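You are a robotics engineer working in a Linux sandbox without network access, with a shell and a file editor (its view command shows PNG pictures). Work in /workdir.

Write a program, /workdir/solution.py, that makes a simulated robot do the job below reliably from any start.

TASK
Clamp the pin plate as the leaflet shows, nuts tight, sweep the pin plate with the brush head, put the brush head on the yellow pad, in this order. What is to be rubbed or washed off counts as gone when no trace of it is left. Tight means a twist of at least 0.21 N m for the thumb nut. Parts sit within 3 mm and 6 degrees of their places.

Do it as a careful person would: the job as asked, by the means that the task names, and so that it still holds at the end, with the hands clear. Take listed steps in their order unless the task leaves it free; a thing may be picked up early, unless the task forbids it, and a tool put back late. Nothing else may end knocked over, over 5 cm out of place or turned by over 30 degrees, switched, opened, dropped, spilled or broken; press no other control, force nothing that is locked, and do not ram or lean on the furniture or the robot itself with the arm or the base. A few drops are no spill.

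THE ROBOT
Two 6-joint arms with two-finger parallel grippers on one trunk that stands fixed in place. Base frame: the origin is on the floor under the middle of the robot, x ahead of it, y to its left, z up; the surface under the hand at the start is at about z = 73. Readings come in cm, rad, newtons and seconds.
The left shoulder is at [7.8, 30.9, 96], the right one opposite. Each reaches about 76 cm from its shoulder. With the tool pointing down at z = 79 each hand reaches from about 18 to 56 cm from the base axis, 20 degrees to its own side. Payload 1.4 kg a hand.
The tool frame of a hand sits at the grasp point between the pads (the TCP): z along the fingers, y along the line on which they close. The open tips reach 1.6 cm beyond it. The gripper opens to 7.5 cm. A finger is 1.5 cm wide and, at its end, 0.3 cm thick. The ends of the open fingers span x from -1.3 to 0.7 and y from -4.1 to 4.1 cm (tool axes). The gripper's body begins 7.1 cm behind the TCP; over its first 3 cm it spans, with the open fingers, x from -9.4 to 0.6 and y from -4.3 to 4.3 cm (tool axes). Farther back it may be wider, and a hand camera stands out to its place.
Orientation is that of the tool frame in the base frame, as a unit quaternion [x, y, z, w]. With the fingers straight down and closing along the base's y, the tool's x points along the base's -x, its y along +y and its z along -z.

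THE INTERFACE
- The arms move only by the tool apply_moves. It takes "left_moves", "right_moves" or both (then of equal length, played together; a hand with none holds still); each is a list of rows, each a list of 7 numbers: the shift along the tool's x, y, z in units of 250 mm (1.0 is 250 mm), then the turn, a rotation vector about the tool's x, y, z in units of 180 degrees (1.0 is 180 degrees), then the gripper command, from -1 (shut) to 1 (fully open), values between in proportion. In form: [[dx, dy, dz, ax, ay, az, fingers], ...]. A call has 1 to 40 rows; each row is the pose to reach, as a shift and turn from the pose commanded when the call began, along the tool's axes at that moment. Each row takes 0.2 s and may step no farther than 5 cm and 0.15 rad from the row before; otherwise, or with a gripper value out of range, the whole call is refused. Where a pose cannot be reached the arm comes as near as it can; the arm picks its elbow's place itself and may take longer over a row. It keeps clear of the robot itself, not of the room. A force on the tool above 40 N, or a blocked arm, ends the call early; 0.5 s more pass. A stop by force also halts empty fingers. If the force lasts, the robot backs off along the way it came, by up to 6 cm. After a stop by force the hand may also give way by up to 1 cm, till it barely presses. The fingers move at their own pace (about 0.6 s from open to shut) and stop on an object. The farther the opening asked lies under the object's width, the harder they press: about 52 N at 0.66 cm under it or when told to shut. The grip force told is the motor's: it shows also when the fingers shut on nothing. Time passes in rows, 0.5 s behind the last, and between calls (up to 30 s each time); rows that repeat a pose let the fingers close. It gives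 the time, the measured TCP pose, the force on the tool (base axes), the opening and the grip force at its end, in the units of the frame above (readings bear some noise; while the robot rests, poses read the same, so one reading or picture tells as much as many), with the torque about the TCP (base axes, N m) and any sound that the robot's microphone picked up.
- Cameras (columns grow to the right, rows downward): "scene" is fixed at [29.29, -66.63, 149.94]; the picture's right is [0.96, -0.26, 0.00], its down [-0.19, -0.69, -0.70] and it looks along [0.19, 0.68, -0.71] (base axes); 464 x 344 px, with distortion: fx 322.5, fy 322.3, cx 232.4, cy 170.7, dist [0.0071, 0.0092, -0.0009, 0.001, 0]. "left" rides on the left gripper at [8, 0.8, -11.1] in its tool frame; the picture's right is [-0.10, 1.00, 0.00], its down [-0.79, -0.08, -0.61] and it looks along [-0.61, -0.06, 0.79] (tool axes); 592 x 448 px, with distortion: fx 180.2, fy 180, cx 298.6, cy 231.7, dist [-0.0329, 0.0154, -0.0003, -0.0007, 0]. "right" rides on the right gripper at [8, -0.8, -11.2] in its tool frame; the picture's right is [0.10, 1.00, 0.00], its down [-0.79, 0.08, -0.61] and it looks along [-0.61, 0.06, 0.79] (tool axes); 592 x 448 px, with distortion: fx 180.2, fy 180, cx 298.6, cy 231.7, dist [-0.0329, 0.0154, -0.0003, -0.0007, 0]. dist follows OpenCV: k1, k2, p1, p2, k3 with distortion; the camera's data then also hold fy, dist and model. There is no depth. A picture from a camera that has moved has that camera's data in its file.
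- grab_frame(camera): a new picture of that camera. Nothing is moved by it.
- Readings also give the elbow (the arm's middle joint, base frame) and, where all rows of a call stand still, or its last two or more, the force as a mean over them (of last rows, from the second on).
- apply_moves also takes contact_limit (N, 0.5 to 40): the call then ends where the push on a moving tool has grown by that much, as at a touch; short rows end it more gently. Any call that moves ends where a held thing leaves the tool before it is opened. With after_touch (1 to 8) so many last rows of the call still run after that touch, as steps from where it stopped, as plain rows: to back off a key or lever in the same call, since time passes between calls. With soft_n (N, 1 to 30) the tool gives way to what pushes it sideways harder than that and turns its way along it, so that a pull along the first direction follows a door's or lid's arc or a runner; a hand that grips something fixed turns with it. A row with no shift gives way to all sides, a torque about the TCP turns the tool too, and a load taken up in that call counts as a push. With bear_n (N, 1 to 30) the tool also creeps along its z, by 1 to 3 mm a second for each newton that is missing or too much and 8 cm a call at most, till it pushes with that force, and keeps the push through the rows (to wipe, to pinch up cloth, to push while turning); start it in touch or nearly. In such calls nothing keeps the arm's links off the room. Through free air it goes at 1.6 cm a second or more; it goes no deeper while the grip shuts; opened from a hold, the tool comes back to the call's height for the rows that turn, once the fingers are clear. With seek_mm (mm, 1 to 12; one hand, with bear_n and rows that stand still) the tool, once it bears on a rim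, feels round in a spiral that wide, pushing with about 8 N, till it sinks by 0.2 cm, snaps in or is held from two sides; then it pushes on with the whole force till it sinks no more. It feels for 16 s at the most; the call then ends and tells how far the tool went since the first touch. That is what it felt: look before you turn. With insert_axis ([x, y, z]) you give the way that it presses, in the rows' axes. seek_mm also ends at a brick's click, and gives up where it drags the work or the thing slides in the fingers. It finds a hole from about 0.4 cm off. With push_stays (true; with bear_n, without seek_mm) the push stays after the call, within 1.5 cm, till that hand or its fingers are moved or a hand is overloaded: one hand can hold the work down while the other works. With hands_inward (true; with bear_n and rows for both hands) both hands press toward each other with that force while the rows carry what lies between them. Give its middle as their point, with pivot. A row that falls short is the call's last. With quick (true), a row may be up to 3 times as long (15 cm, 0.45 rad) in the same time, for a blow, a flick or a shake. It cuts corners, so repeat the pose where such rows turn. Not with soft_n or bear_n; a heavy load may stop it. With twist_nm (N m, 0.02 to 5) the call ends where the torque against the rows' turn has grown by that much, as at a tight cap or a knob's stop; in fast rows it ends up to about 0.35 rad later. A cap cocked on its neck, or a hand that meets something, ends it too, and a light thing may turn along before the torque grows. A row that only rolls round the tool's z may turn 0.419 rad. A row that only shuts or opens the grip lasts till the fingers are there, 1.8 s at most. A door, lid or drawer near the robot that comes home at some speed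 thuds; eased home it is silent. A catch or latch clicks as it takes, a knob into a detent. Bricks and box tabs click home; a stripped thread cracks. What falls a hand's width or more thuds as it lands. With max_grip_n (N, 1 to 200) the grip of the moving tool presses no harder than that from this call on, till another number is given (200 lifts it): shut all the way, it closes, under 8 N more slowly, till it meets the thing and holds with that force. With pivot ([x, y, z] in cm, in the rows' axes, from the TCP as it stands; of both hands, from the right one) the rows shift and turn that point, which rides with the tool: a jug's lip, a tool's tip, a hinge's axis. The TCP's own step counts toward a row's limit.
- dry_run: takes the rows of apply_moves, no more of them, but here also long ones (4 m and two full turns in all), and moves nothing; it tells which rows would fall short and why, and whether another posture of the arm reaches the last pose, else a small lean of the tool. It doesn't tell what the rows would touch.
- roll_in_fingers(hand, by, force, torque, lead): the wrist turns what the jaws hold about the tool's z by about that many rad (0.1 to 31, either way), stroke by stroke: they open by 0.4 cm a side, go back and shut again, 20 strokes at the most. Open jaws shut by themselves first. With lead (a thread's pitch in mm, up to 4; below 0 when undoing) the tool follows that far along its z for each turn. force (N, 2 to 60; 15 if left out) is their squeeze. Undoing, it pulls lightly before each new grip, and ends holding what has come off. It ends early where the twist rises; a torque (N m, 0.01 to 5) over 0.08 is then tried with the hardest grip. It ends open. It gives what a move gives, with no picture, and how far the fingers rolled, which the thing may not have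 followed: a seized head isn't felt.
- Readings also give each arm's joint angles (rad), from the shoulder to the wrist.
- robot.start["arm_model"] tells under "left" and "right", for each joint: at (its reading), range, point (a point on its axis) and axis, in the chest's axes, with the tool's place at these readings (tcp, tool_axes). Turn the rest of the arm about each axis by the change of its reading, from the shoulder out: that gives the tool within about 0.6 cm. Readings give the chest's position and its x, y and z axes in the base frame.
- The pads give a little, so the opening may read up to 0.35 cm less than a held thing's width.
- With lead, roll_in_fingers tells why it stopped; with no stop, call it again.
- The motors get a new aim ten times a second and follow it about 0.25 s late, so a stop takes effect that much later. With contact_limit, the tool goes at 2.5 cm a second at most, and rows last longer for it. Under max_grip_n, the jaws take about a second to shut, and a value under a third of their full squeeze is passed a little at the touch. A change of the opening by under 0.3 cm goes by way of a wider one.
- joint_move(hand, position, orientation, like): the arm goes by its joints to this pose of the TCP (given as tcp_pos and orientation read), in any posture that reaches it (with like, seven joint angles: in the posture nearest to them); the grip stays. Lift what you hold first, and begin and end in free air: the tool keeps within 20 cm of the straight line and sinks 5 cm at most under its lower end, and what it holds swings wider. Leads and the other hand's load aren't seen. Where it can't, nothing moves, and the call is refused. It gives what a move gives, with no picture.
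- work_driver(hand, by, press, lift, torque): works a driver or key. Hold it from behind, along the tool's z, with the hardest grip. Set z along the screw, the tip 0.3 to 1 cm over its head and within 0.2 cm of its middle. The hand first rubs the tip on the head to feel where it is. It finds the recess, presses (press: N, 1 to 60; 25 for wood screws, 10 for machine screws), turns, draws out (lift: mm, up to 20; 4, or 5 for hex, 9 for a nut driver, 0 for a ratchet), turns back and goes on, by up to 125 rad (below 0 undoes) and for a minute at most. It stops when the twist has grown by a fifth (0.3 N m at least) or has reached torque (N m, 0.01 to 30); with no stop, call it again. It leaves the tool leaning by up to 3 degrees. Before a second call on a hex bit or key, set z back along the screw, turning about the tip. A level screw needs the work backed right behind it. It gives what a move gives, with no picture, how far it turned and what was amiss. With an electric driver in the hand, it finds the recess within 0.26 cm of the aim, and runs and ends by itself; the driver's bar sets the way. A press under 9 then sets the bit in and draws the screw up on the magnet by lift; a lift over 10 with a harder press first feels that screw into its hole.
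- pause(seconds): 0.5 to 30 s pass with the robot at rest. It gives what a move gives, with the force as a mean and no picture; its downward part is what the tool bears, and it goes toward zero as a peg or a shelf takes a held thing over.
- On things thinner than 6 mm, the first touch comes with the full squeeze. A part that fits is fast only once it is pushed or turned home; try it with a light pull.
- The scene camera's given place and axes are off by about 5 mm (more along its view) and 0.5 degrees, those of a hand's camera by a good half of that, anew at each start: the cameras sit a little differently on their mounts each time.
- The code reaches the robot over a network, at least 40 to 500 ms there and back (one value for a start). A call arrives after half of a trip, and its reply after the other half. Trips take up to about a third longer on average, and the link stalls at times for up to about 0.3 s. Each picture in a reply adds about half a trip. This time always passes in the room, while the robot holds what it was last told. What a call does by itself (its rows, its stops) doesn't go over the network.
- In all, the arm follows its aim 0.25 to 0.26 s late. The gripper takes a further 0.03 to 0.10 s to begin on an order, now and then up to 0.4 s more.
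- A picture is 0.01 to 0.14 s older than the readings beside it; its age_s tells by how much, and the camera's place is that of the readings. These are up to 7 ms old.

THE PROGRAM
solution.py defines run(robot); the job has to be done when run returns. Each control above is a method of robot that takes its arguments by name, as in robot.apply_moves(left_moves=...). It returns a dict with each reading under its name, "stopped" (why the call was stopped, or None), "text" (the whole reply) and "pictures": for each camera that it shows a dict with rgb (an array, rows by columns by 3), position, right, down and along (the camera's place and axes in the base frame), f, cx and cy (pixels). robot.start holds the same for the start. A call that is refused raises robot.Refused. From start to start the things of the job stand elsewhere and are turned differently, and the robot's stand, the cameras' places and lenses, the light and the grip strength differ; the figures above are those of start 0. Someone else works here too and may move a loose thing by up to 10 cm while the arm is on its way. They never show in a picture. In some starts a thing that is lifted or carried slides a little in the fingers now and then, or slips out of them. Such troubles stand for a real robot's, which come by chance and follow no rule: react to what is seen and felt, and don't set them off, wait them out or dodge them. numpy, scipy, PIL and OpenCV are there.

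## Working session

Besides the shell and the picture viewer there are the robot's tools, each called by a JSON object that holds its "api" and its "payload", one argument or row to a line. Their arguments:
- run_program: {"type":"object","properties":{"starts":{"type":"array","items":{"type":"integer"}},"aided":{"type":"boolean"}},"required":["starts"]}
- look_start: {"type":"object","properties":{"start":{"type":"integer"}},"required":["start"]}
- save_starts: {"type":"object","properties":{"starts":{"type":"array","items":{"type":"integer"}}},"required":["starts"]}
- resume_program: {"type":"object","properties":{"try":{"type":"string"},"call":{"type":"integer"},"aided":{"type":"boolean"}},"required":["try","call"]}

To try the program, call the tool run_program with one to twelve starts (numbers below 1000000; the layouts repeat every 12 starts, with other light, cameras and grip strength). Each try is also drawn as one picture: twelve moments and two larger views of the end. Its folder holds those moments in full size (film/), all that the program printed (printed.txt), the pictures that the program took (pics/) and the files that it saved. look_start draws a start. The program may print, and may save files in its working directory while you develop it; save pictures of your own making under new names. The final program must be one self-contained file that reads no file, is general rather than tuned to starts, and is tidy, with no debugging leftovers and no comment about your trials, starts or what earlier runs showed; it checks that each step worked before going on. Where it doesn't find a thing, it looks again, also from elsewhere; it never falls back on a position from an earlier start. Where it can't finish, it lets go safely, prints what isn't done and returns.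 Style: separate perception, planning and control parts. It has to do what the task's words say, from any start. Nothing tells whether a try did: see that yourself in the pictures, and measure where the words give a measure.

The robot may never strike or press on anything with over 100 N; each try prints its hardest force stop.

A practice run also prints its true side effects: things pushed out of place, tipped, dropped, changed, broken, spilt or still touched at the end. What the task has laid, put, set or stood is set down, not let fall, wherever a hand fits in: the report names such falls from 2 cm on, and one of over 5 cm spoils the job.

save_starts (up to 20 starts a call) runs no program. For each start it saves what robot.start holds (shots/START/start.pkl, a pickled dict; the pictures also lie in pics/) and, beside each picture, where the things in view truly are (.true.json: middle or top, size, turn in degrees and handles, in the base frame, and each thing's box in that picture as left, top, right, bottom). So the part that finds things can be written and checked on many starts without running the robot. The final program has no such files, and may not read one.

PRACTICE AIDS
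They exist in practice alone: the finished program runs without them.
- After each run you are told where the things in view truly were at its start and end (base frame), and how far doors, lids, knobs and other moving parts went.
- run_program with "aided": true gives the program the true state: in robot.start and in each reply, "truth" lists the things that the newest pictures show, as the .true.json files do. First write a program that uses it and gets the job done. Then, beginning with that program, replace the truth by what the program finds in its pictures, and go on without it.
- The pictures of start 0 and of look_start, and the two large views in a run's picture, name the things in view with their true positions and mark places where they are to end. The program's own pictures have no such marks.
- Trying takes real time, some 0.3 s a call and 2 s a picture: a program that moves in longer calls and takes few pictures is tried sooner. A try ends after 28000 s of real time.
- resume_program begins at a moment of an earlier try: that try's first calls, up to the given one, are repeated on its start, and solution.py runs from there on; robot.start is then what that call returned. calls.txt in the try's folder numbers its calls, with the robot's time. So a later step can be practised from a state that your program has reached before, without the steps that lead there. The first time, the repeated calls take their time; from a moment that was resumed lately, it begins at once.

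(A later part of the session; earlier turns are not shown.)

```bash
cd /workdir/dev; cat src/60_plan.py src/62_watch.py
```

```text
# --------------------------------------------------------------------------------------
# Planning: from where a part lies to where it belongs, and ways through the air.
# --------------------------------------------------------------------------------------

REGRASP_COST = 9.0
HEADROOM = 2.0
SWEEP_REACH = 5.0
ROLL_STEP = 0.13
NUT_LEVEL, THREAD_LENGTH, THREAD_PITCH = 4.65, 0.78, 0.125


@dataclass(eq=False)
class Goal:
    """Where a part belongs. It slides down by depth into the place, and is let go at drop above it.

    then lists the goals that it goes on to. part is the one seen to be there, and felt tells that
    one was felt to go in.
    """
    kind: Kind
    pose: np.ndarray
    depth: float = 0.0
    drop: float = 0.0
    sway: float = 0.0
    then: list = field(default_factory=list)
    part: Part = None
    felt: bool = False

    def takes(self, pose):
        """Whether a part at a pose is in this place."""
        steps = [step_between(self.pose, pose @ symmetry) for symmetry in symmetries(self.kind)]
        return any(length(step[:3]) < 0.25 and length(step[3:5]) < 0.06 and (self.kind.round or abs(step[5]) < 0.06) for step in steps)


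def on_stud(kind, stud, level, drop=0.0):
    pose = shift(*stud, BASE_TOP + level + kind.half[2]) @ turn("z", np.sign(stud[1]) * np.pi / 2)
    if kind is STRAP:
        pose = pose @ shift(-STRAP_STUD_HOLE[0])
    return Goal(kind, pose, STUD_TOP - BASE_TOP - level, drop)


def leaflet_steps():
    """The goals of each step of the leaflet."""
    def pegs(kind, holes):
        return [Goal(kind, seated(kind, hole), STEM) for hole in holes]

    return [pegs(BUTTON, BUTTON_HOLES), pegs(PIN, PIN_HOLES), pegs(STOP, STOP_HOLES), pegs(POST, HEEL_HOLES),
            [on_stud(SLEEVE, stud, 0.0) for stud in STUDS],
            [Goal(PLATE, shift(z=PLATE_TOP - PLATE.half[2]) @ turn("z", np.pi / 2), 1.5)],
            [on_stud(STRAP, stud, 2.95) for stud in STUDS],
            [on_stud(WASHER, stud, 4.15, drop=0.5) for stud in STUDS],
            [on_stud(NUT, stud, NUT_LEVEL + THREAD_LENGTH) for stud in STUDS]]


def pad_goals():
    return [Goal(BRUSH, shift(*PAD.centre, PAD.top + BRUSH.half[2]) @ turn("z", heading)) for heading in np.radians((90, 75, 105, 0))]


def sweeping_goal():
    return Goal(BRUSH, shift(z=PLATE_TOP + BRUSH.half[2]), sway=SWEEP_REACH, then=pad_goals())


@dataclass
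class Move:
    """One pick and place. goal is None where the part is only put down to be taken anew."""
    cost: float
    part: Part
    arm: int
    choice: int
    grip: np.ndarray
    width: float
    run_up: float
    start: np.ndarray
    end: np.ndarray
    target: Site
    goal: Goal = None


@dataclass
class Shove:
    """A push with the shut fingers: where their tips start, the tool poses, and where the part will end."""
    cost: float
    part: Part
    arm: int
    start: np.ndarray
    tools: np.ndarray
    end: np.ndarray


def cheapest_chain(source, stops, targets):
    """The cheapest sites from a source to a target, by way of two stops at most, with their cost."""
    def links(these, those):
        costs = np.array([site.costs.ravel() for site in those])
        usable = [np.isfinite(site.costs.ravel()) for site in these]
        return np.array([(site.costs.ravel()[use] + costs[:, use]).min(1, initial=np.inf) for site, use in zip(these, usable)])

    direct = links([source], targets)[0]
    best = (direct.min(), [source, targets[direct.argmin()]])
    if stops:
        there, onward = links([source], stops)[0] + REGRASP_COST, links(stops, targets)
        ends, onward = onward.argmin(1), onward.min(1)
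        k = (there + onward).argmin()
        best = min(best, (there[k] + onward[k], [source, stops[k], targets[ends[k]]]), key=first)
        if best[0] > there.min() + REGRASP_COST + onward.min():
            near, far = np.flatnonzero(np.isfinite(there)), np.flatnonzero(np.isfinite(onward))
            totals = there[near, None] + links([stops[j] for j in far], [stops[i] for i in near]).T + onward[far]
            i, j = np.unravel_index(totals.argmin(), totals.shape)
            chain = [source, stops[near[i]], stops[far[j]], targets[ends[far[j]]]]
            best = min(best, (totals[i, j] + REGRASP_COST, chain), key=first)
    return best


def first_move(part, source, stops, targets):
    """The first move of the cheapest chain whose grips are all clear of what stands around."""
    while targets:
        cost, chain = cheapest_chain(source, stops, targets)
        if not np.isfinite(cost):
            break
        settled = True
        for start, end in zip(chain, chain[1:]):
            order = np.argsort((start.costs + end.costs).min(0))
            if not (start.checked & end.checked)[order[0]]:
                settled = False
                start.check(order[:120])
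                end.check(order[:120])
        if settled:
            target = chain[1]
            arm, grip = np.unravel_index((source.costs + target.costs).argmin(), source.costs.shape)
            return Move(cost, part, arm, grip, source.grips[grip], source.widths[grip], source.run_up,
                        source.best_pose(arm, grip), target.best_pose(arm, grip), target)
    return None


def lying_at(pose, kind):
    """The pose brought down onto the floor."""
    return shift(z=-FLOOR.widened(-0.25).gap(pose, kind.rim)) @ pose


def free_poses(kind, turned_part, obstacles, level, room):
    """Poses of a turned part on a level surface with room around it, spread out from the table's front edge on."""
    rim = place(turned_part, kind.rim)
    footprint = rim * (1, 1, 0) + room * unit(rim * (1, 1, 0))
    spots = corners(np.arange(-15.0, 11, 1.5), np.arange(-39.0, 40, 1.5), [level - rim[:, 2].min()])
    for share in np.arange(1, 0, -0.8 / length(footprint).max()):
        under = spots[:, None] + share * footprint
        spots = spots[(obstacles.at(under).min(1) > level - 0.05) & (obstacles.widened(0.5).at(under).max(1) < level + 0.05)]
    poses = []
    while len(spots) and len(poses) < 10:
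        poses.append(shift(*spots[0]) @ turned_part)
        spots = spots[length(spots - spots[0]) > 8.5]
    return poses


def stopping_sites(kind, obstacles, models):
    """Places where a part can be put down in order to take it in another way."""
    holes = POST_RACK_HOLES if kind is POST else RACK_HOLES if kind in SOCKETS else []
    sites = [Site(kind, seated(kind, hole), STEM, obstacles, models, price=1.0)
             for hole in holes if obstacles.widened(1.5).at(hole) < RACK_TOP + 0.05]
    rests = [] if kind in SOCKETS else [np.eye(4)]
    rests += [] if kind in (PLATE, STRAP, WASHER) else [resting_turns(kind)[1]]
    for rest in rests:
        upright = rest[2, 2] > 0.5
        for heading in turn("z", np.arange(1 if upright and kind.round else 12) * np.pi / 6):
            poses = free_poses(kind, heading @ rest, obstacles, MAT_TOP, 0.7 if upright else 1.0)
            if kind in (BUTTON, PIN):
                poses += free_poses(kind, heading @ rest, obstacles, BASE_TOP, 1.0)[:3]
            sites += [Site(kind, pose, 0.0, obstacles, models, price=0.0 if upright else 1.0) for pose in poses]
    return sites


def resting_depth(kind, pose):
    """How far a part has to be drawn up to come free of a hole or a stud."""
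    if length(pose[:2, 3] - STUDS).min() < 1:
        return max(STUD_TOP - pose[2, 3] + kind.half[2], 0.0)
    return float(np.clip(-FLOOR.gap(pose, kind.rim), 0, STEM))


def pushes(kind, pose):
    """Ways to push a part: its motions, the point where the fingertips meet it, the direction, and its last pose."""
    axis, middle = 2 if kind.round else 0, pose[:3, 3]
    lying, on_edge = abs(pose[2, axis]) < 0.7, kind in (STRAP, PLATE) and abs(pose[2, 1]) > 0.8
    along = unit(pose[:3, axis] * (1, 1, 0))
    rim = place(pose, kind.rim) - middle
    foot = middle + rim[:, 2].min() * UP

    def after(motion):
        final = motion @ pose
        flat = shift(*final[:3, 3]) @ turn("z", np.arctan2(final[1, 0], final[0, 0]))
        return lying_at(flat if kind in (STRAP, PLATE) and not on_edge else final, kind)

    squarely = list(place(turn("z", np.arange(4) * np.pi / 2), along)) if lying else []
    for push in squarely + list(ring(1.0, 0.0, 12)):
        behind = foot - ((rim @ -push).max() + 0.4) * push
        for distance in (2.0, 4.0, 7.0, 11.0):
            motions = shift(*np.outer(push, np.linspace(0, distance, 12)))
            yield motions, behind, push, after(motions[-1])
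        if on_edge and abs(push @ along) < 0.4:
            motions = shift(*np.outer(push, np.linspace(0, kind.width + 0.5, 12)))
            toppled = shift(*middle + (kind.half[1] + kind.half[2]) * push) @ turn("z", np.arctan2(along[1], along[0]))
            if kind.reversible or pose[:3, 2] @ push < 0:
                yield motions, behind + (kind.width - 0.9) * UP, push, lying_at(toppled, kind)
    for end, side, angle in corners((-1, 1), (-1, 1), np.radians((25, 40, 55, 70, 85, 100))) if lying else ():
        push, pivot = side * np.cross(UP, along), shift(*middle - 0.45 * end * kind.half[axis] * along)
        motions = pivot @ turn("z", end * side * np.linspace(0, angle, 12)) @ inverse(pivot)
        yield motions, foot + end * (kind.half[axis] - 0.9) * along - ((rim @ -push).max() + 0.4) * push, push, after(motions[-1])


class Planner:
    """Finds the next thing to do toward getting a part to a goal. It avoids pushing twice from one place."""

    def __init__(self, scene, models):
        self.scene, self.models, self.pushed_from = scene, models, []

    def next_action(self, parts, goals):
        """A move or a shove. A part that could not be taken at its place time and again is pushed elsewhere first."""
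        def cheapest(plan, among):
            return min(filter(None, map(plan, among)), key=lambda action: action.cost, default=None)

        stubborn = [part for part in parts if self.scene.doubts(part.kind, part.pose) % 4 == 3]
        others = [part for part in parts if part not in stubborn]
        action = cheapest(lambda part: self.move(part, goals, regrasp=False), others)
        if action and action.cost < REGRASP_COST + 3:
            return action
        move = functools.partial(self.move, goals=goals)
        action = cheapest(move, others) or cheapest(self.clearing, parts) or cheapest(self.shove, parts) or cheapest(move, stubborn)
        if isinstance(action, Shove):
            self.pushed_from.append(action.start)
        return action

    def source(self, part, obstacles):
        """The site at which a part lies. One that leans and can be taken in no other way is taken from aslant."""
        kind, depth = part.kind, resting_depth(part.kind, part.pose)
        site = Site(kind, part.pose, depth, obstacles, self.models)
        if length(step_between(levelled(kind, part.pose), part.pose)[3:]) > 0.2 and not first_move(part, site, [], [site]):
            return Site(kind, part.pose, depth, obstacles, self.models, price=1.0, run_up=2 * kind.half[1] + 0.5)
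        return site

    def target(self, goal, obstacles):
        """The site of a goal. Grips with which the part cannot go on from there cost more."""
        site = Site(goal.kind, shift(z=goal.drop) @ goal.pose, goal.depth - goal.drop, obstacles, self.models, sway=goal.sway)
        if goal.then:
            site.charge(np.min([self.target(later, obstacles).costs for later in goal.then], 0, initial=REGRASP_COST))
        return site

    def move(self, part, goals, regrasp=True, source=None):
        obstacles = self.scene.relief(part)
        targets = {self.target(goal, obstacles): goal for goal in goals}
        stops = stopping_sites(part.kind, obstacles, self.models) if regrasp else []
        move = first_move(part, source or self.source(part, obstacles), stops, list(targets))
        if move:
            move.goal = targets.get(move.target)
        return move

    def onward(self, move, goals):
        """The next move for a part that is still held at the end of a move."""
        return self.move(move.part, goals, source=move.target.only(move.arm, move.choice))

    def unloading(self, model, part, hold):
        """Poses on free places of the mat at which a held part can be let go, the best first."""
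        kind, obstacles = part.kind, self.scene.relief(part)
        rests = [shift(*-part.pose[:3, 3]) @ pose for pose in (levelled(kind, part.pose), part.pose)]
        turns = (turn("z", np.arange(12) * np.pi / 6)[:, None] @ np.array(rests)).reshape(-1, 4, 4)
        poses = np.reshape([pose for turned_part in turns
                            for pose in free_poses(kind, turned_part, obstacles, MAT_TOP, 2.5 if kind.round else 0.7)], (-1, 4, 4))
        tools = poses @ inverse(hold)
        costs = (reach_costs(model, tools, 3.0) + crowding_costs(shift(z=0.4) @ tools, obstacles, kind.width, kind.width + JAW_PLAY)
                 + 0.03 * length(poses[:, :3, 3] - part.pose[:3, 3]) + 3 * poses[:, 2, 3])
        return poses[np.argsort(costs)[:np.isfinite(costs).sum()]]

    def holding_cost(self, part, obstacles):
        source = self.source(part, obstacles)
        move = first_move(part, source, [], [source])
        return move.cost / 2 if move else np.inf

    def clearing(self, part):
        """A move that takes away a loose part which keeps the hand from this one."""
        if np.isfinite(self.holding_cost(part, self.scene.relief(part))):
            return None
        for other in sorted(self.scene.loose(), key=lambda other: length(other.pose[:3, 3] - part.pose[:3, 3]))[1:6]:
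            if np.isfinite(self.holding_cost(part, self.scene.relief(part, other))):
                obstacles = self.scene.relief(other)
                sites = [site for site in stopping_sites(other.kind, obstacles, self.models)
                         if length(site.pose[:3, 3] - part.pose[:3, 3]) > 20]
                move = first_move(other, self.source(other, obstacles), [], sites)
                if move:
                    return move
        return None

    def shove(self, part):
        """A push that slides, turns or topples a part to where the hand can take it."""
        kind, obstacles, shoves = part.kind, self.scene.relief(part), []
        if resting_depth(kind, part.pose) > 0.9:
            return None
        top, walls = place(part.pose, kind.rim)[:, 2].max(), obstacles.widened(-0.25)
        for motions, touch, push, final in pushes(kind, part.pose):
            swept = place(motions @ part.pose, kind.rim)
            tips = np.vstack([touch - np.outer([0.8, 0.4], push), place(motions, touch)])
            tips[:, 2] = np.maximum(obstacles.widened(0.75).at(tips), tips[:, 2]) + 0.3
            blocked = (walls.at(swept) > np.maximum(swept[..., 2] + 0.3, walls.at(swept[0]).max() + 0.1)).any()
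            if blocked or tips[1:, 2].max() > top - 0.15 or final[0, 3] < min(part.pose[0, 3], -14):
                continue
            room = sum(obstacles.widened(margin).at(final[:3, 3]) < final[2, 3] for margin in (2.0, 3.0, 4.0, 5.0))
            aslant = abs(np.sin(2 * np.arccos(push @ unit(part.pose[:3, 2 * kind.round] * (1, 1, 0)) * 0.9999)))
            cost = (min(2 * self.holding_cost(Part(kind, final), obstacles), 40 - 3 * room + 0.5 * final[0, 3])
                    + 0.3 * length(tips[-1] - tips[0]) + 5 * aslant + 2 * max(part.pose[2, 3] - final[2, 3] - 1, 0)
                    + 8 * sum(length(tips[0] - start) < 0.7 for start in self.pushed_from))
            for arm, model in enumerate(self.models):
                if cost < min([shove.cost for shove in shoves], default=np.inf):
                    strain, tools = fingertip_way(model, tips, obstacles, self.scene.relief())
                    shoves += [Shove(cost + strain, part, arm, tips[0], tools, final)] * bool(np.isfinite(strain))
        return min(shoves, key=lambda shove: shove.cost, default=None)


def fingertip_way(model, tips, obstacles, at_start):
    """The cheapest tool poses that lead the tips of the shut fingers through points, with their cost."""
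    outward = tips[0] - model.shoulder()
    swing, lean, roll = np.radians(corners((-40, -20, 0, 20, 40), (0, 15, 25, 35, 45), (-90, -60, -30, 0, 30, 60, 90))).T
    turns = tool_turn(np.arctan2(outward[1], outward[0]) + swing, lean) @ turn("z", roll)
    fingertips = place(turns, np.vstack(finger_pieces(0.0)[::2]))
    lowest = place(turns, (0, 0, FINGERTIP)) * (1, 1, 0) + fingertips[..., 2].min(1)[:, None] * UP
    tools = shift(*(tips - lowest[:, None]).transpose(2, 0, 1)) @ turns[:, None]
    costs = reach_costs(model, tools.reshape(-1, 4, 4), 2.0).reshape(tools.shape[:2]).max(1) + 2 * lean + 0.3 * np.abs(roll)
    costs[at_start.gap(tools[:, 0], np.vstack(hand_points(0.0))) < 0.1] = np.inf
    for k in np.flatnonzero(np.isfinite(costs)):
        costs[k] += crowding_costs(tools[k, ::2], obstacles, 0.0, 0.0).max()
    return costs.min(), tools[costs.argmin()]


def turned_about(centre, angles):
    """The motions that turn clockwise about the vertical through a point."""
    return shift(*centre) @ turn("z", -np.asarray(angles)) @ shift(*-centre)


def turning_stroke(model, centre):
    """The longest row of tool poses within easy reach that turn a nut. The tool leans no more than it must."""
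    strokes = []
    for lean in np.radians((0, 5, 10, 15)):
        start = shift(*centre + 0.25 * UP) @ tool_turn(0, lean) @ shift(*-PINCH)
        tools = turned_about(centre, np.arange(0, 4 * np.pi, ROLL_STEP)) @ start
        joints = model.joints_at(shift(z=1.0) @ tools)
        stops = np.flatnonzero(np.r_[True, (slack_of(joints) < LEAST_SLACK) | (joints[:, 2] < 0.7), True])
        longest = np.diff(stops).argmax()
        strokes.append((np.diff(stops).max() - 50 * lean, tools[stops[longest]:stops[longest + 1] - 1]))
    return max(strokes, key=first)[1]


def route(model, start, end, points, obstacles):
    """Joint angles along a way that leaves and enters two tool poses upright and keeps above the obstacles."""
    def column(pose, height):
        return model.joints_near(shift(z=np.linspace(0, height, int(height / 0.5) + 2)) @ pose)

    ends = model.joints_near(np.array([start, end]))
    count = int(np.abs(ends[1] - ends[0]).max() / 0.02) + 3
    direct = model.frames(np.linspace(*ends, count))[6]
    inward = unit((model.shoulder() - direct[:, :3, 3]) * (1, 1, 0)) * np.sin(np.linspace(0, np.pi, count))[:, None]
    apart = np.maximum(np.abs(np.arange(count) - np.arange(count)[:, None]) - 5, 0)
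    ways = []
    for pull in (0, 4, -4, 8, -8, 14, 20):
        lift = np.zeros(count)
        for _ in range(5):
            joints = model.joints_near(shift(*(pull * inward + lift[:, None] * UP).T) @ direct)
            tools = model.frames(joints)[6]
            lack = HEADROOM - obstacles.widened(1.5).gap(tools, points)
            if lack.max() < 0.3:
                break
            lift = np.clip((lift + np.maximum(lack, 0) - 0.3 * apart).max(1), 0, 20)
        faults = max(lack.max() - 0.3, 0) + max(-model.trunk_gap(tools).min(), 0)
        ways.append((lift.max() + 0.6 * abs(pull) + 10 * faults, lack.max(), lift, joints))
        if min(ways, key=first)[0] < 0.6 * abs(pull) + 6:
            break
    _, lack, lift, joints = min(ways, key=first)
    if lack > HEADROOM - 0.5:
        return None
    return [column(direct[0], lift[0]), joints, column(direct[-1], lift[-1])[::-1]]


# --------------------------------------------------------------------------------------
# Planning: where a hand's camera can watch the work from.
# --------------------------------------------------------------------------------------

# Balls that cover an arm: shares of the way along its links, and places in the tool frame with radii.
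LINK_BALLS = np.array([np.interp(np.arange(0, 3.01, 0.25), range(4), corner) for corner in np.eye(4)]).T
HAND_BALLS = np.array([(-4.4, 0, -15, 4.8), (8, 0, -12, 4), (3, 0, -12.5, 2.8), (-0.5, 2.2, 0, 2.6), (-0.5, -2.2, 0, 2.6),
                       *[(x, y, -8, 4) for x in (-7, -2) for y in (-2.5, 2.5)], (-2.5, 2.5, -4, 3.8), (-2.5, -2.5, -4, 3.8)])
BALL_RADII = np.r_[np.full(len(LINK_BALLS), 5.5), HAND_BALLS[:, 3]]
ARM_ROOM = 4.5


def arm_balls(model, joints):
    frames = model.frames(joints)
    links = LINK_BALLS @ np.stack([frame[..., :3, 3] for frame in frames[1:5]], -2)
    return np.concatenate([links, place(frames[6], HAND_BALLS[:, :3])], -2)


def arm_gaps(model, joints, balls):
    """How far an arm stays from the other one's balls, at each set of joint angles."""
    return (length(arm_balls(model, joints)[:, :, None] - balls) - BALL_RADII[:, None] - BALL_RADII).min((1, 2))


def watching_poses(model, lens, spot, blind, obstacles):
    """Tool poses from which a camera sees a spot from the side, with how well it sees along the blind direction."""
    distance, bearing, height, swing, lean = corners((17, 21, 25, 30), np.radians(np.arange(0, 360, 15)), (3, 6, 10, 14),
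                                                     np.radians((-40, -20, 0, 20, 40)), np.radians((10, 25, 40, 55))).T
    eyes = spot + np.c_[distance * np.cos(bearing), distance * np.sin(bearing), height]
    turns = tool_turn(bearing + np.pi + swing, lean)
    tools = shift(*(eyes - place(turns, model.mount()[:3, 3])).T) @ turns
    tools = tools[(slack_of(model.joints_at(tools, rounds=0)) > 0.15) & (model.trunk_gap(tools) > 1)]
    tools = tools[obstacles.widened(1.5).gap(tools, np.vstack(hand_points(FULL_OPENING))[::5]) > HEADROOM]
    local = place(inverse(tools @ model.mount()), np.array([spot, spot + blind]))
    pixels, moved = np.moveaxis(local[..., :2] / local[..., 2:] * lens.focal + lens.centre, 1, 0)
    inside = ((pixels > 45) & (pixels < lens.size - 45)).all(1)
    free = lens.sample(cv2.dilate(lens.covered, np.ones((41, 41), np.uint8)), pixels, cv2.INTER_NEAREST) == 0
    return tools[inside & free], length(moved - pixels)[inside & free]


def watching_way(model, start, lens, part, hand, blind, balls, obstacles):
    """A way for the free hand to where it best sees a held part past the hand's pieces, or None."""
    tools, sharpness = watching_poses(model, lens, part.pose[:3, 3], blind, obstacles)
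    roomy = arm_gaps(model, model.joints_at(tools, rounds=0), balls) > ARM_ROOM + 0.5
    view, ranked = copy.copy(lens), []
    for tool in tools[roomy][np.argsort(-sharpness[roomy])[:600:3]]:
        view.pose = tool @ model.mount()
        points, normals = silhouette(view, part.solid, 1.0)
        seen = view.shows(points, lens.covered | view.mask(hand, 1))
        ranked.append((np.sum((view.gradients(points[seen], normals[seen]) @ blind) ** 2), tool))
    for _, tool in sorted(ranked, key=first, reverse=True)[:12]:
        legs = route(model, start, tool, np.vstack(hand_points(FULL_OPENING)), obstacles)
        if legs and arm_gaps(model, np.vstack(legs), balls).min() > ARM_ROOM:
            return legs
    return None


def inspecting_pose(model, lens, hold, pose):
    """Where to hold the brush head, near a pose, so that the same hand's camera has the plate in plain view."""
    view = copy.copy(lens)
    view.pose = model.mount()
    covered = lens.covered | view.mask(BRUSH.solid(hold), 14)
    x, y, z, swing = corners(np.arange(-12, 7, 3), np.arange(-15, 16, 3), (5, 8), (-0.4, 0, 0.4)).T
    poses = shift(x, y, z) @ turn("z", swing) @ pose
    merits = -0.05 * reach_costs(model, poses @ inverse(hold), 2.0) - 0.05 * np.abs(swing)
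    for k in np.flatnonzero(np.isfinite(merits)):
        view.pose = poses[k] @ inverse(hold) @ model.mount()
        toward = view.eye - PLATE_TOP * UP
        merits[k] += view.shows(PLATE_FACE[::8, ::5], covered).mean() * min(unit(toward)[2], 0.9) - 0.01 * length(toward)
    return poses[merits.argmax()]
```

```bash
cd /workdir/dev; cat src/70_arm.py
```

```text
# --------------------------------------------------------------------------------------
# Control: one arm, moved in bench coordinates.
# --------------------------------------------------------------------------------------

GRIP_FORCE = 50
FRICTION_LAG = np.array([0.15, 0.15, 0.2, 0.01, 0.01, 0.01])


class Setback(Exception):
    """A step did not go as planned."""


def grip_for(opening):
    return 2 * min(opening / FULL_OPENING, 1) - 1


def paced(side, joints, stride):
    """Readings along a dense row of joint angles, spaced so that the arm starts and stops gently."""
    poses = joint_frames(side, joints)[6]
    steps = inverse(poses[:-1]) @ poses[1:]
    rows = np.max([length(steps[:, :3, 3]) / stride, length(vector_of(steps)) / 0.13, np.abs(np.diff(joints, axis=0)).max(1) / 0.13], 0)
    reached = np.r_[0, np.cumsum(rows)]
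    speeds = np.convolve(np.ones(int(reached[-1]) + 1), (1, 2, 2, 1) if reached[-1] > 0.3 else (1,))
    marks = np.cumsum(speeds) / speeds.sum() * reached[-1]
    return list(joint_frames(side, np.transpose([np.interp(marks, reached, angles) for angles in joints.T]))[6])


def nearest_on(way, pose):
    """The pose on a way through poses that is most like the given one."""
    poses = [way[0]] + [step for pair in zip(way, way[1:]) for step in straight_path(*pair, 0.05, 0.01)]
    return min(poses, key=lambda step: length(step_between(step, pose) * (1, 1, 1, 5, 5, 5)))


class Arm:
    """Moves a hand to true places on the bench, and takes pictures with its camera.

    command is what the motors would read if the hand came to rest under the last order.
    held is the part in the fingers, and hold its pose in the tool frame. idle_twists are
    the twists that the wrist has shown while it turned a free nut.
    """

    def __init__(self, robot, side, bench):
        self.robot, self.side = robot, side
        self.model = ArmModel(side, bench)
        self.take(robot.start)
        self.command, self.grip = self.reading, 1.0
        self.held, self.hold = None, None
        self.parked, self.idle_twists = False, [0.05]

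    def take(self, reply):
        side = self.side
        self.reply = reply
        self.reading = make_pose(reply[side + "_tcp_pos"], Rotation.from_quat(reply[side + "_orientation"]).as_matrix())
        self.opening = reply[side + "_opening"]

    @property
    def tool(self):
        return self.model.tool(self.reading)

    @property
    def held_pose(self):
        return self.tool @ self.hold

    @property
    def twist(self):
        """The torque (N m) against a clockwise turn about the vertical."""
        return self.reply[self.side + "_moment"][2]

    @property
    def empty(self):
        """Whether the shut fingers have nothing between them."""
        return self.opening < 0.15

    def sight(self):
        """The direction in which the hand's camera sees the held part, within the plane of the pads."""
        return self.tool[:3, :3] @ unit((self.hold - self.model.mount())[:3, 3] * (1, 0, 1))

    def holding_at(self, pose):
        """The tool pose that puts the held part at a pose."""
        return pose @ inverse(self.hold)

    def carry(self, part, hold=None):
        self.held, self.hold = part, hold
        self.model.load = part.kind.mass if part else 0.0

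    def points(self, opening=None):
        """Points on the hand and on what it holds, in the tool frame."""
        hand = hand_points(round(self.opening if opening is None else opening, 1))
        return np.vstack(hand + ([place(self.hold, self.held.kind.rim)] if self.held else []))

    def send(self, readings, **options):
        """Plays rows given as readings to reach. Tells whether all of them ran."""
        for start in range(0, len(readings), 40):
            way = np.array([self.command, *readings[start:start + 40]])
            steps = inverse(self.command) @ way[1:]
            rows = np.c_[steps[:, :3, 3] / 25, vector_of(steps) / np.pi, np.full(len(steps), self.grip)]
            try:
                self.take(self.robot.apply_moves(**{self.side + "_moves": rows.tolist()}, **options))
            except self.robot.Refused as refusal:
                raise Setback(f"a move was refused: {refusal}") from refusal
            if self.reply["stopped"]:
                self.command = nearest_on(way, self.reading)
                self.drop_lag()
                return False
            self.command = way[-1]
            if "out of reach" in self.reply["text"]:
                shortfall = length(step_between(self.command, self.reading) * (1, 1, 1, 10, 10, 10))
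                note("!short %.1f" % shortfall, [l[-90:] for l in self.reply["text"].split("\n") if "out of reach" in l])  #D
                self.drop_lag()
                if shortfall > 1.5:
                    return False
        return True

    def drop_lag(self):
        """Takes into the next moves as much of the hand's lag as the joints' friction cannot explain."""
        lag = step_between(self.command, self.reading)
        self.command = nudged(self.command, lag - np.clip(lag, -FRICTION_LAG, FRICTION_LAG))

    def rows_through(self, readings, stride, swing=0.14):
        rows = [self.command]
        for reading in readings:
            rows += straight_path(rows[-1], reading, stride, swing)
        return rows[1:]

    def move(self, *tools, stride=1.0, **options):
        """Goes along straight lines through true tool poses."""
        return self.send(self.rows_through(self.model.reading_for(np.array(tools)), stride), **options)

    def travel(self, end, obstacles, opening=None):
        """Goes to a tool pose by a way that keeps clear of the obstacles."""
        points = self.points() if opening is None else np.vstack([self.points(), self.points(opening)])
        legs = route(self.model, self.tool, end, points, obstacles)
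        try:
            if legs is None:
                raise Setback(f"the {self.side} hand has no free way")
            self.follow(legs, opening)
        except Setback:
            self.model.shunned.append((end, 8.0))
            raise

    def follow(self, legs, opening=None):
        """Goes along the legs of a route. The fingers change their opening only after the first leg has lifted them."""
        def go(readings):
            if not self.send(self.rows_through(readings, 4.0)):
                self.move(shift(z=3) @ self.tool, contact_limit=15)
                raise Setback(f"the {self.side} hand was stopped on its way")

        self.parked = False
        up, across, down = (paced(self.side, joints, stride) for joints, stride in zip(legs, (2.5, 4.0, 2.5)))
        if opening is not None and grip_for(opening) != self.grip:
            go(up)
            up, self.grip = up[-1:], grip_for(opening)
        go(up + across + down + down[-1:])
        self.drop_lag()

    def settle(self, tool, point, tolerance, away=UP, **options):
        """Comes to a tool pose from one side till a point of the tool frame is on its mark. Tells whether it got there."""
        for _ in range(4):
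            before, there = self.model.reading_for(np.array([shift(*away) @ tool, tool]))
            if not self.send(self.rows_through([before], 1.2) + straight_path(before, there, 0.35, 1.0), **options):
                return False
            miss = place(self.tool, point) - place(tool, point)
            note("   settle", miss=miss * 10)  #D
            self.command = shift(*0.7 * (self.reading - self.command)[:3, 3]) @ self.command
            if length(miss * (1, 1, 0.6)) < tolerance:
                break
        return length(miss) < 0.5

    def wait(self):
        self.take(self.robot.pause(seconds=0.8))

    def shut(self, force=GRIP_FORCE):
        self.grip = -1.0
        self.send([self.command], max_grip_n=force)

    def open(self, opening):
        self.grip = grip_for(opening)
        self.send([self.command] * 2)

    def pieces(self):
        """The hand as convex pieces on the bench."""
        return [place(self.tool, piece) for piece in hand_pieces(self.opening)]

    def register(self, picture, parts=(), other_hand=()):
        """The view of a picture taken at the present reading."""
        view = View(picture)
        if self.model.calibrations < 5 and not self.held:
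            self.model.calibrate(view, self.opening)
        view.pose = self.model.mount()
        view.covered = view.mask(finger_pieces(self.opening, FINGER_OUTLINE) + finger_pieces(self.opening)[1::2] + HAND_BODY[:2], 1)
        clutter = STUD_SOLIDS + [piece for part in parts for piece in part.solid] + list(other_hand)
        view.placed = self.model.register(view, self.reading, clutter)
        view.tool = view.pose @ inverse(self.model.mount())
        view.covered |= view.mask(other_hand, 1)
        view.backdrop = [part for part in parts if part.fitted]
        keep(self, view, picture, other_hand)  #D
        return view

    def picture(self):
        """A picture from the hand's camera, once the soft arm has stopped swinging."""
        picture = self.robot.grab_frame(camera=self.side)["pictures"][self.side]
        for _ in range(5):
            time.sleep(0.3)
            before, picture = picture, self.robot.grab_frame(camera=self.side)["pictures"][self.side]
            CTX.setdefault("shifts", []).append((CTX["calls"], _, picture_shift(before, picture)))  #D
            if picture_shift(before, picture) < 0.6:
                break
        return picture

    def look(self, parts=(), other_hand=()):
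        """A view from the hand's camera. One in which the bench is not recognised is taken again."""
        for _ in range(3):
            view = self.register(self.picture(), parts, other_hand)
            if view.placed:
                break
        return view


def first_bench_pose(start):
    views = [View(start["pictures"]["scene"])]
    for side in SIDES:
        view = View(start["pictures"][side], CAMERA_MOUNT[side])
        view.covered = view.mask(hand_pieces(start[side + "_opening"])[:6], 6)
        view.pose = View(start["pictures"][side]).pose
        views.append(view)
    return locate_bench(views)
```

```bash
cd /workdir/dev; sed -n 1,270p src/80_job.py
```

```text
# --------------------------------------------------------------------------------------
# Control: looking, picking and placing with two hands.
# --------------------------------------------------------------------------------------

# Places of the left hand for looking over the bench, as x, y, z, heading and lean in degrees.
SURVEY = [(-12, 30, 19, 0, 5), (-10, 43, 18, 25, 5), (-2, 28, 18, 70, 10), (-3, 38, 18, 10, 30),
          (-2, 18, 18, -20, 35), (2, 12, 18, -80, 20), (-14, 14, 20, -70, 5)]
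PARKING = (-17, 44, 22, 20, 0)
# How far a held part may lie from where it is seen: along the camera's line of sight, and along the jaws.
UNSEEN_SLIDES = [(0, 0), (0, 0), (0, 0.15), (0, -0.15), *[(sign * along, 0) for along in (0.14, 0.3, 0.5, 0.75) for sign in (1, -1)]]


def stance(side, x, y, z, heading, lean):
    """A tool pose given for the left hand, mirrored for the right one."""
    sign = 1 if side == "left" else -1
    return shift(x, sign * y, z) @ tool_turn(np.radians(sign * heading), np.radians(lean))


def clear_above(tool, points, obstacles):
    """The tool pose raised till the points are well above the obstacles."""
    return shift(z=max(1.2 - obstacles.widened(1.0).gap(tool, points), 0.0)) @ tool


class Hands:
    """Both arms, and what they know of the bench."""

    def __init__(self, robot):
        bench = first_bench_pose(robot.start)
        self.arms = [Arm(robot, side, bench) for side in SIDES]
        self.scene = Scene()
        self.planner = Planner(self.scene, [arm.model for arm in self.arms])
        self.first_views = [arm.register(robot.start["pictures"][arm.side]) for arm in self.arms]
        self.lenses = dict(zip(self.arms, self.first_views))
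        self.surveys, self.searched = 0, False

    def other(self, arm):
        return self.arms[1 - self.arms.index(arm)]

    def look(self, arm):
        for holder in self.arms:
            if holder.held:
                holder.held.pose = holder.held_pose
        return arm.look(self.scene.parts, [] if self.other(arm).parked else self.other(arm).pieces())

    def travel(self, arm, tool, opening=None):
        """Brings a hand to a tool pose, after the other one has made room."""
        self.park(self.other(arm))
        arm.travel(tool, self.scene.relief(arm.held), opening)

    def park(self, arm):
        if not arm.parked:
            arm.travel(stance(arm.side, *PARKING), self.scene.relief(arm.held))
            arm.parked = True

    def withdraw(self, arm):
        """Draws the hand straight up."""
        tool = arm.tool
        tools = straight_path(tool, clear_above(tool, arm.points(), self.scene.relief(arm.held)), 1.0, 1.0)
        arm.send(arm.rows_through(paced(arm.side, arm.model.joints_near(np.array([tool] + tools)), 1.5), 2.0))
        arm.drop_lag()

    def side_views(self, arm):
        """A view of a held part from the free hand, if it finds a place for one. It goes back the way it came."""
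        watcher, part = self.other(arm), Part(arm.held.kind, arm.held_pose)
        balls = arm_balls(arm.model, arm.model.joints_at(arm.tool))
        legs = watching_way(watcher.model, watcher.tool, self.lenses[watcher], part, arm.pieces(), arm.sight(), balls, self.scene.relief())
        if not legs:
            return []
        watcher.follow(legs, FULL_OPENING)
        view = self.look(watcher)
        watcher.follow([leg[::-1] for leg in legs[::-1]])
        watcher.parked = True
        return [view] if view.placed else []

    def check_hold(self, arm, thoroughly=False):
        """Looks how the held part lies in the fingers; from the side too, if asked or if it has slid."""
        self.check_grip(arm)
        kind, views = arm.held.kind, [self.look(arm)]
        hold = fit_in_hand(kind, arm.hold, views)
        if thoroughly or length((hold - arm.hold)[:3, 3]) > 0.15:
            hold = fit_in_hand(kind, arm.hold, views + self.side_views(arm))
        arm.hold = hold

    def survey(self):
        """Looks over the whole bench for the parts that are missing, from other places each time."""
        views, self.first_views = self.first_views, []
        offset = self.surveys % 3 * np.array([-2.0, 3.0, 0.0, 12.0, 0.0]) * (-1) ** (self.surveys * np.array([0, 1, 0, 1, 0]))
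        for arm in self.arms[::-1]:
            for place_of_hand in SURVEY:
                self.travel(arm, stance(arm.side, *(place_of_hand + offset)), FULL_OPENING)
                views.append(self.look(arm))
        views = [view for view in views if view.placed]
        self.scene.furnishings = self.scene.furnishings or find_furnishings(views)
        self.scene.search(views)
        self.surveys, self.searched = self.surveys + 1, True
        for p in self.scene.loose(): note("found", p.kind.name, f"{p.merit:.2f}", pose=p.pose, kind=p.kind, quiet=p.merit > .85)  #D
        note("!surveyed", {k.name: n for k, n in self.scene.missing().items()})  #D

    def look_around(self, arm, spot):
        """Views of a spot from several sides."""
        views = []
        outward = spot - arm.model.shoulder()
        for swing in np.radians((-50, 0, 50)):
            heading = np.arctan2(outward[1], outward[0]) + swing
            tools = np.array([shift(*spot[:2], 13) @ turn("z", heading) @ shift(-back) @ tool_turn(0, lean)
                              for back in (6, 10, 14, 18, 22) for lean in (0.1, 0.35, 0.6)])
            tools = tools[(slack_of(arm.model.joints_at(tools)) > 0.2) & (reach_costs(arm.model, tools, 0.0) < 4)]
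            if len(tools):
                self.travel(arm, clear_above(tools[0], arm.points(FULL_OPENING), self.scene.relief().widened(1.5)), FULL_OPENING)
                views.append(self.look(arm))
        return [view for view in views if view.placed]

    def seek(self, arm, parts, views=None):
        """Forgets where parts were, and looks for them nearby."""
        spot = parts[0].pose[:3, 3]
        views = views or self.look_around(arm, spot)
        self.scene.forget(parts)
        self.scene.search(views, spot)
        self.searched = False
        for part, found in itertools.product(parts, self.scene.loose()):
            if found.kind is part.kind and length(found.pose[:3, 3] - part.pose[:3, 3]) < 0.4:
                found.confirmed = True
        note("!sought", [p.kind.name for p in parts], spot.round(1), {k.name: n for k, n in self.scene.missing().items()})  #D
        for p in self.scene.loose():  #D
            if p.kind in [q.kind for q in parts]: note("found", p.kind.name, f"{p.merit:.2f}", p.confirmed, pose=p.pose, kind=p.kind)  #D

    def pick(self, arm, move):
        """Takes a part, after a look from above and another from between the open fingers, and lifts it."""
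        part, opening = move.part, move.width + JAW_PLAY
        grip = inverse(part.pose) @ move.start @ move.grip
        away = -(part.pose @ grip)[:3, 2] if move.run_up else UP

        def above(tool):
            return clear_above(shift(*move.run_up * away) @ tool, arm.points(opening), self.scene.relief())

        def give_up(reason):
            arm.model.shunned.append((planned, 1.0))
            arm.open(opening)
            arm.move(shift(*move.run_up * away) @ arm.tool)
            self.withdraw(arm)
            self.seek(arm, [part])
            raise Setback(reason)

        planned = part.pose @ grip
        self.travel(arm, above(planned), opening)
        views = [self.look(arm)]
        gone = self.scene.vanished(views[0], part.pose[:3, 3])
        if not (self.scene.refit(part, views) or part.confirmed or part in gone):
            gone.insert(0, part)
        if gone:
            self.seek(arm, gone)
            raise Setback("something has moved")
        tool = part.pose @ grip
        if not close_to(planned, tool, *((1.0, 0.3) if part.confirmed else (0.4, 0.15))):
            part.confirmed = True
            raise Setback(f"the {part.kind.name} lies otherwise than it seemed")

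        arm.settle(shift(z=-0.7) @ above(tool), PINCH, 0.2)
        if move.run_up:
            arm.settle(shift(*move.run_up * away) @ tool, PINCH, 0.2, contact_limit=10)
        arm.settle(tool, PINCH, 0.18, away, contact_limit=10)
        views.append(self.look(arm))
        if not ((self.scene.refit(part, views) or part.confirmed) and close_to(tool, part.pose @ grip, 0.6, 0.2)):
            give_up(f"the {part.kind.name} is not between the fingers")
        tool = part.pose @ grip
        note("at grasp", step=step_between(tool, arm.tool))  #D
        if length(place(tool, PINCH) - place(arm.tool, PINCH)) > 0.22:
            arm.settle(tool, PINCH, 0.18, away, contact_limit=10)
            note("corrected", step=step_between(tool, arm.tool))  #D

        hold = inverse(move.grip)
        slide = step_between(hold, inverse(arm.tool) @ tool @ hold)
        if length(slide[:3]) > 0.6:
            give_up(f"the fingers do not get around the {part.kind.name}")
        arm.shut()
        note("shut", arm.opening, move.width)  #D
        if abs(arm.opening + 0.1 - move.width) > 0.45:
            give_up(f"the fingers did not shut on the {part.kind.name}")
        arm.carry(part, nudged(hold, slide * (1, 0, 1, 0, 1, 0)))
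        part.confirmed = False
        arm.move(shift(z=resting_depth(part.kind, part.pose) + 1.5) @ arm.tool, stride=0.8)

    def check_grip(self, arm):
        """Ends the present action if the part is no longer between the fingers."""
        if arm.empty:
            part = arm.held
            part.pose = arm.held_pose
            arm.carry(None)
            self.withdraw(arm)
            self.seek(arm, [part])
            raise Setback(f"the {part.kind.name} slipped out of the fingers")

    def carry_over(self, arm, pose):
        """Carries the held part to just above a pose."""
        self.check_grip(arm)
        self.travel(arm, clear_above(arm.holding_at(pose), arm.points(), self.scene.relief(arm.held)))
        self.check_grip(arm)

    def bring_down(self, arm, pose, depth):
        """Lowers the held part toward a pose till it bears. Returns how far above the pose it stays."""
        def left():
            return arm.held_pose[2, 3] - pose[2, 3]

        rim = depth + np.arange(0.25, -0.35, -0.08) if depth else []
        heights = np.r_[rim, np.arange(depth - 0.6, 0.3, -0.4), np.arange(0.2, -0.6, -0.1)]
        arm.send(arm.rows_through(arm.model.reading_for(arm.holding_at(shift(z=heights) @ pose)), 1.0), contact_limit=5)
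        note("lowered", f"left {left():.2f}", bool(arm.reply["stopped"]), arm.reply[arm.side + "_force"], step=step_between(pose, arm.held_pose))  #D
        for _ in range(3):
            before = left()
            if not 0.25 < before < depth - 0.4:
                break
            heights = np.arange(before, -0.5, -0.15)
            rocking = turn("z", np.arange(len(heights)) * 1.2) @ turn("x", 0.02) @ turn("z", np.arange(len(heights)) * -1.2)
            middle = shift(*pose[:3, 3])
            poses = shift(z=heights) @ middle @ rocking @ inverse(middle) @ pose
            arm.send(arm.rows_through(arm.model.reading_for(arm.holding_at(poses)), 1.0), contact_limit=14)
            note("rocked", f"left {left():.2f}", bool(arm.reply["stopped"]), arm.reply[arm.side + "_force"], step=step_between(pose, arm.held_pose))  #D
            if left() > before - 0.1:
                break
        return left()

    def lower(self, arm, pose, depth):
        """Tries till the held part has gone into its place. The height of each touch guides the next try."""
        kind, unsettled = arm.held.kind, 0
        enough = np.clip(depth - 0.7, 0.4, 1.5 if kind.round else 0.4) if depth else 0.7
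        slides, rise = list(np.array(UNSEEN_SLIDES) @ (arm.sight(), arm.tool[:3, 1])), 0.0
        for attempt in range(10):
            self.check_hold(arm, thoroughly=attempt in (1, 6))
            hand = np.vstack(hand_points(round(arm.opening, 1)))
            if not kind.round and self.scene.relief(arm.held).gap(arm.holding_at(pose), hand) < -0.3:
                raise Setback(f"the {kind.name} has slid too far in the fingers")
            slide = slides.pop(np.argmin([abs(slide[2] - rise) / 0.12 + length(slide) / 0.3 for slide in slides]))
            aim = shift(*-slide) @ pose
            tip = place(arm.hold @ inverse(pose), pose[:3, 3] - kind.half[2] * UP)
            if not arm.settle(arm.holding_at(shift(z=depth + 0.35) @ aim), tip, 0.09 if depth else 0.25):
                unsettled += 1
                if unsettled > 1:
                    break
                continue
            left = self.bring_down(arm, aim, depth)
            self.check_grip(arm)
            if left < enough:
                return
            rise = depth - left + slide[2] - 0.05 if abs(depth - left) < 0.6 else 0.0
            arm.move(arm.holding_at(shift(z=max(left, depth) + 1.3) @ aim), stride=0.8)
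        arm.model.shunned.append((arm.holding_at(pose), 1.5))
        raise Setback(f"the {kind.name} does not go into its place")

    def let_go(self, arm, pose):
        """Opens the fingers from a part that now rests at a pose, and draws them away."""
        arm.open(arm.opening + 0.1 + JAW_PLAY)
        arm.held.pose = pose
        arm.carry(None)
        self.withdraw(arm)

    def put(self, arm, move):
        part, site, goal = move.part, move.target, move.goal
        self.carry_over(arm, shift(z=site.depth + 0.3) @ move.end)
        self.lower(arm, move.end, site.depth)
        self.let_go(arm, goal.pose if goal else site.pose)
        views = [self.look(arm)]
        if not goal:
            if not self.scene.refit(part, views):
                self.seek(arm, [part])
            return
        goal.felt = True
        if not self.scene.shown(part, views):
            views = self.look_around(arm, part.pose[:3, 3])
            if not self.scene.shown(part, views):
                self.seek(arm, [part], views)
```

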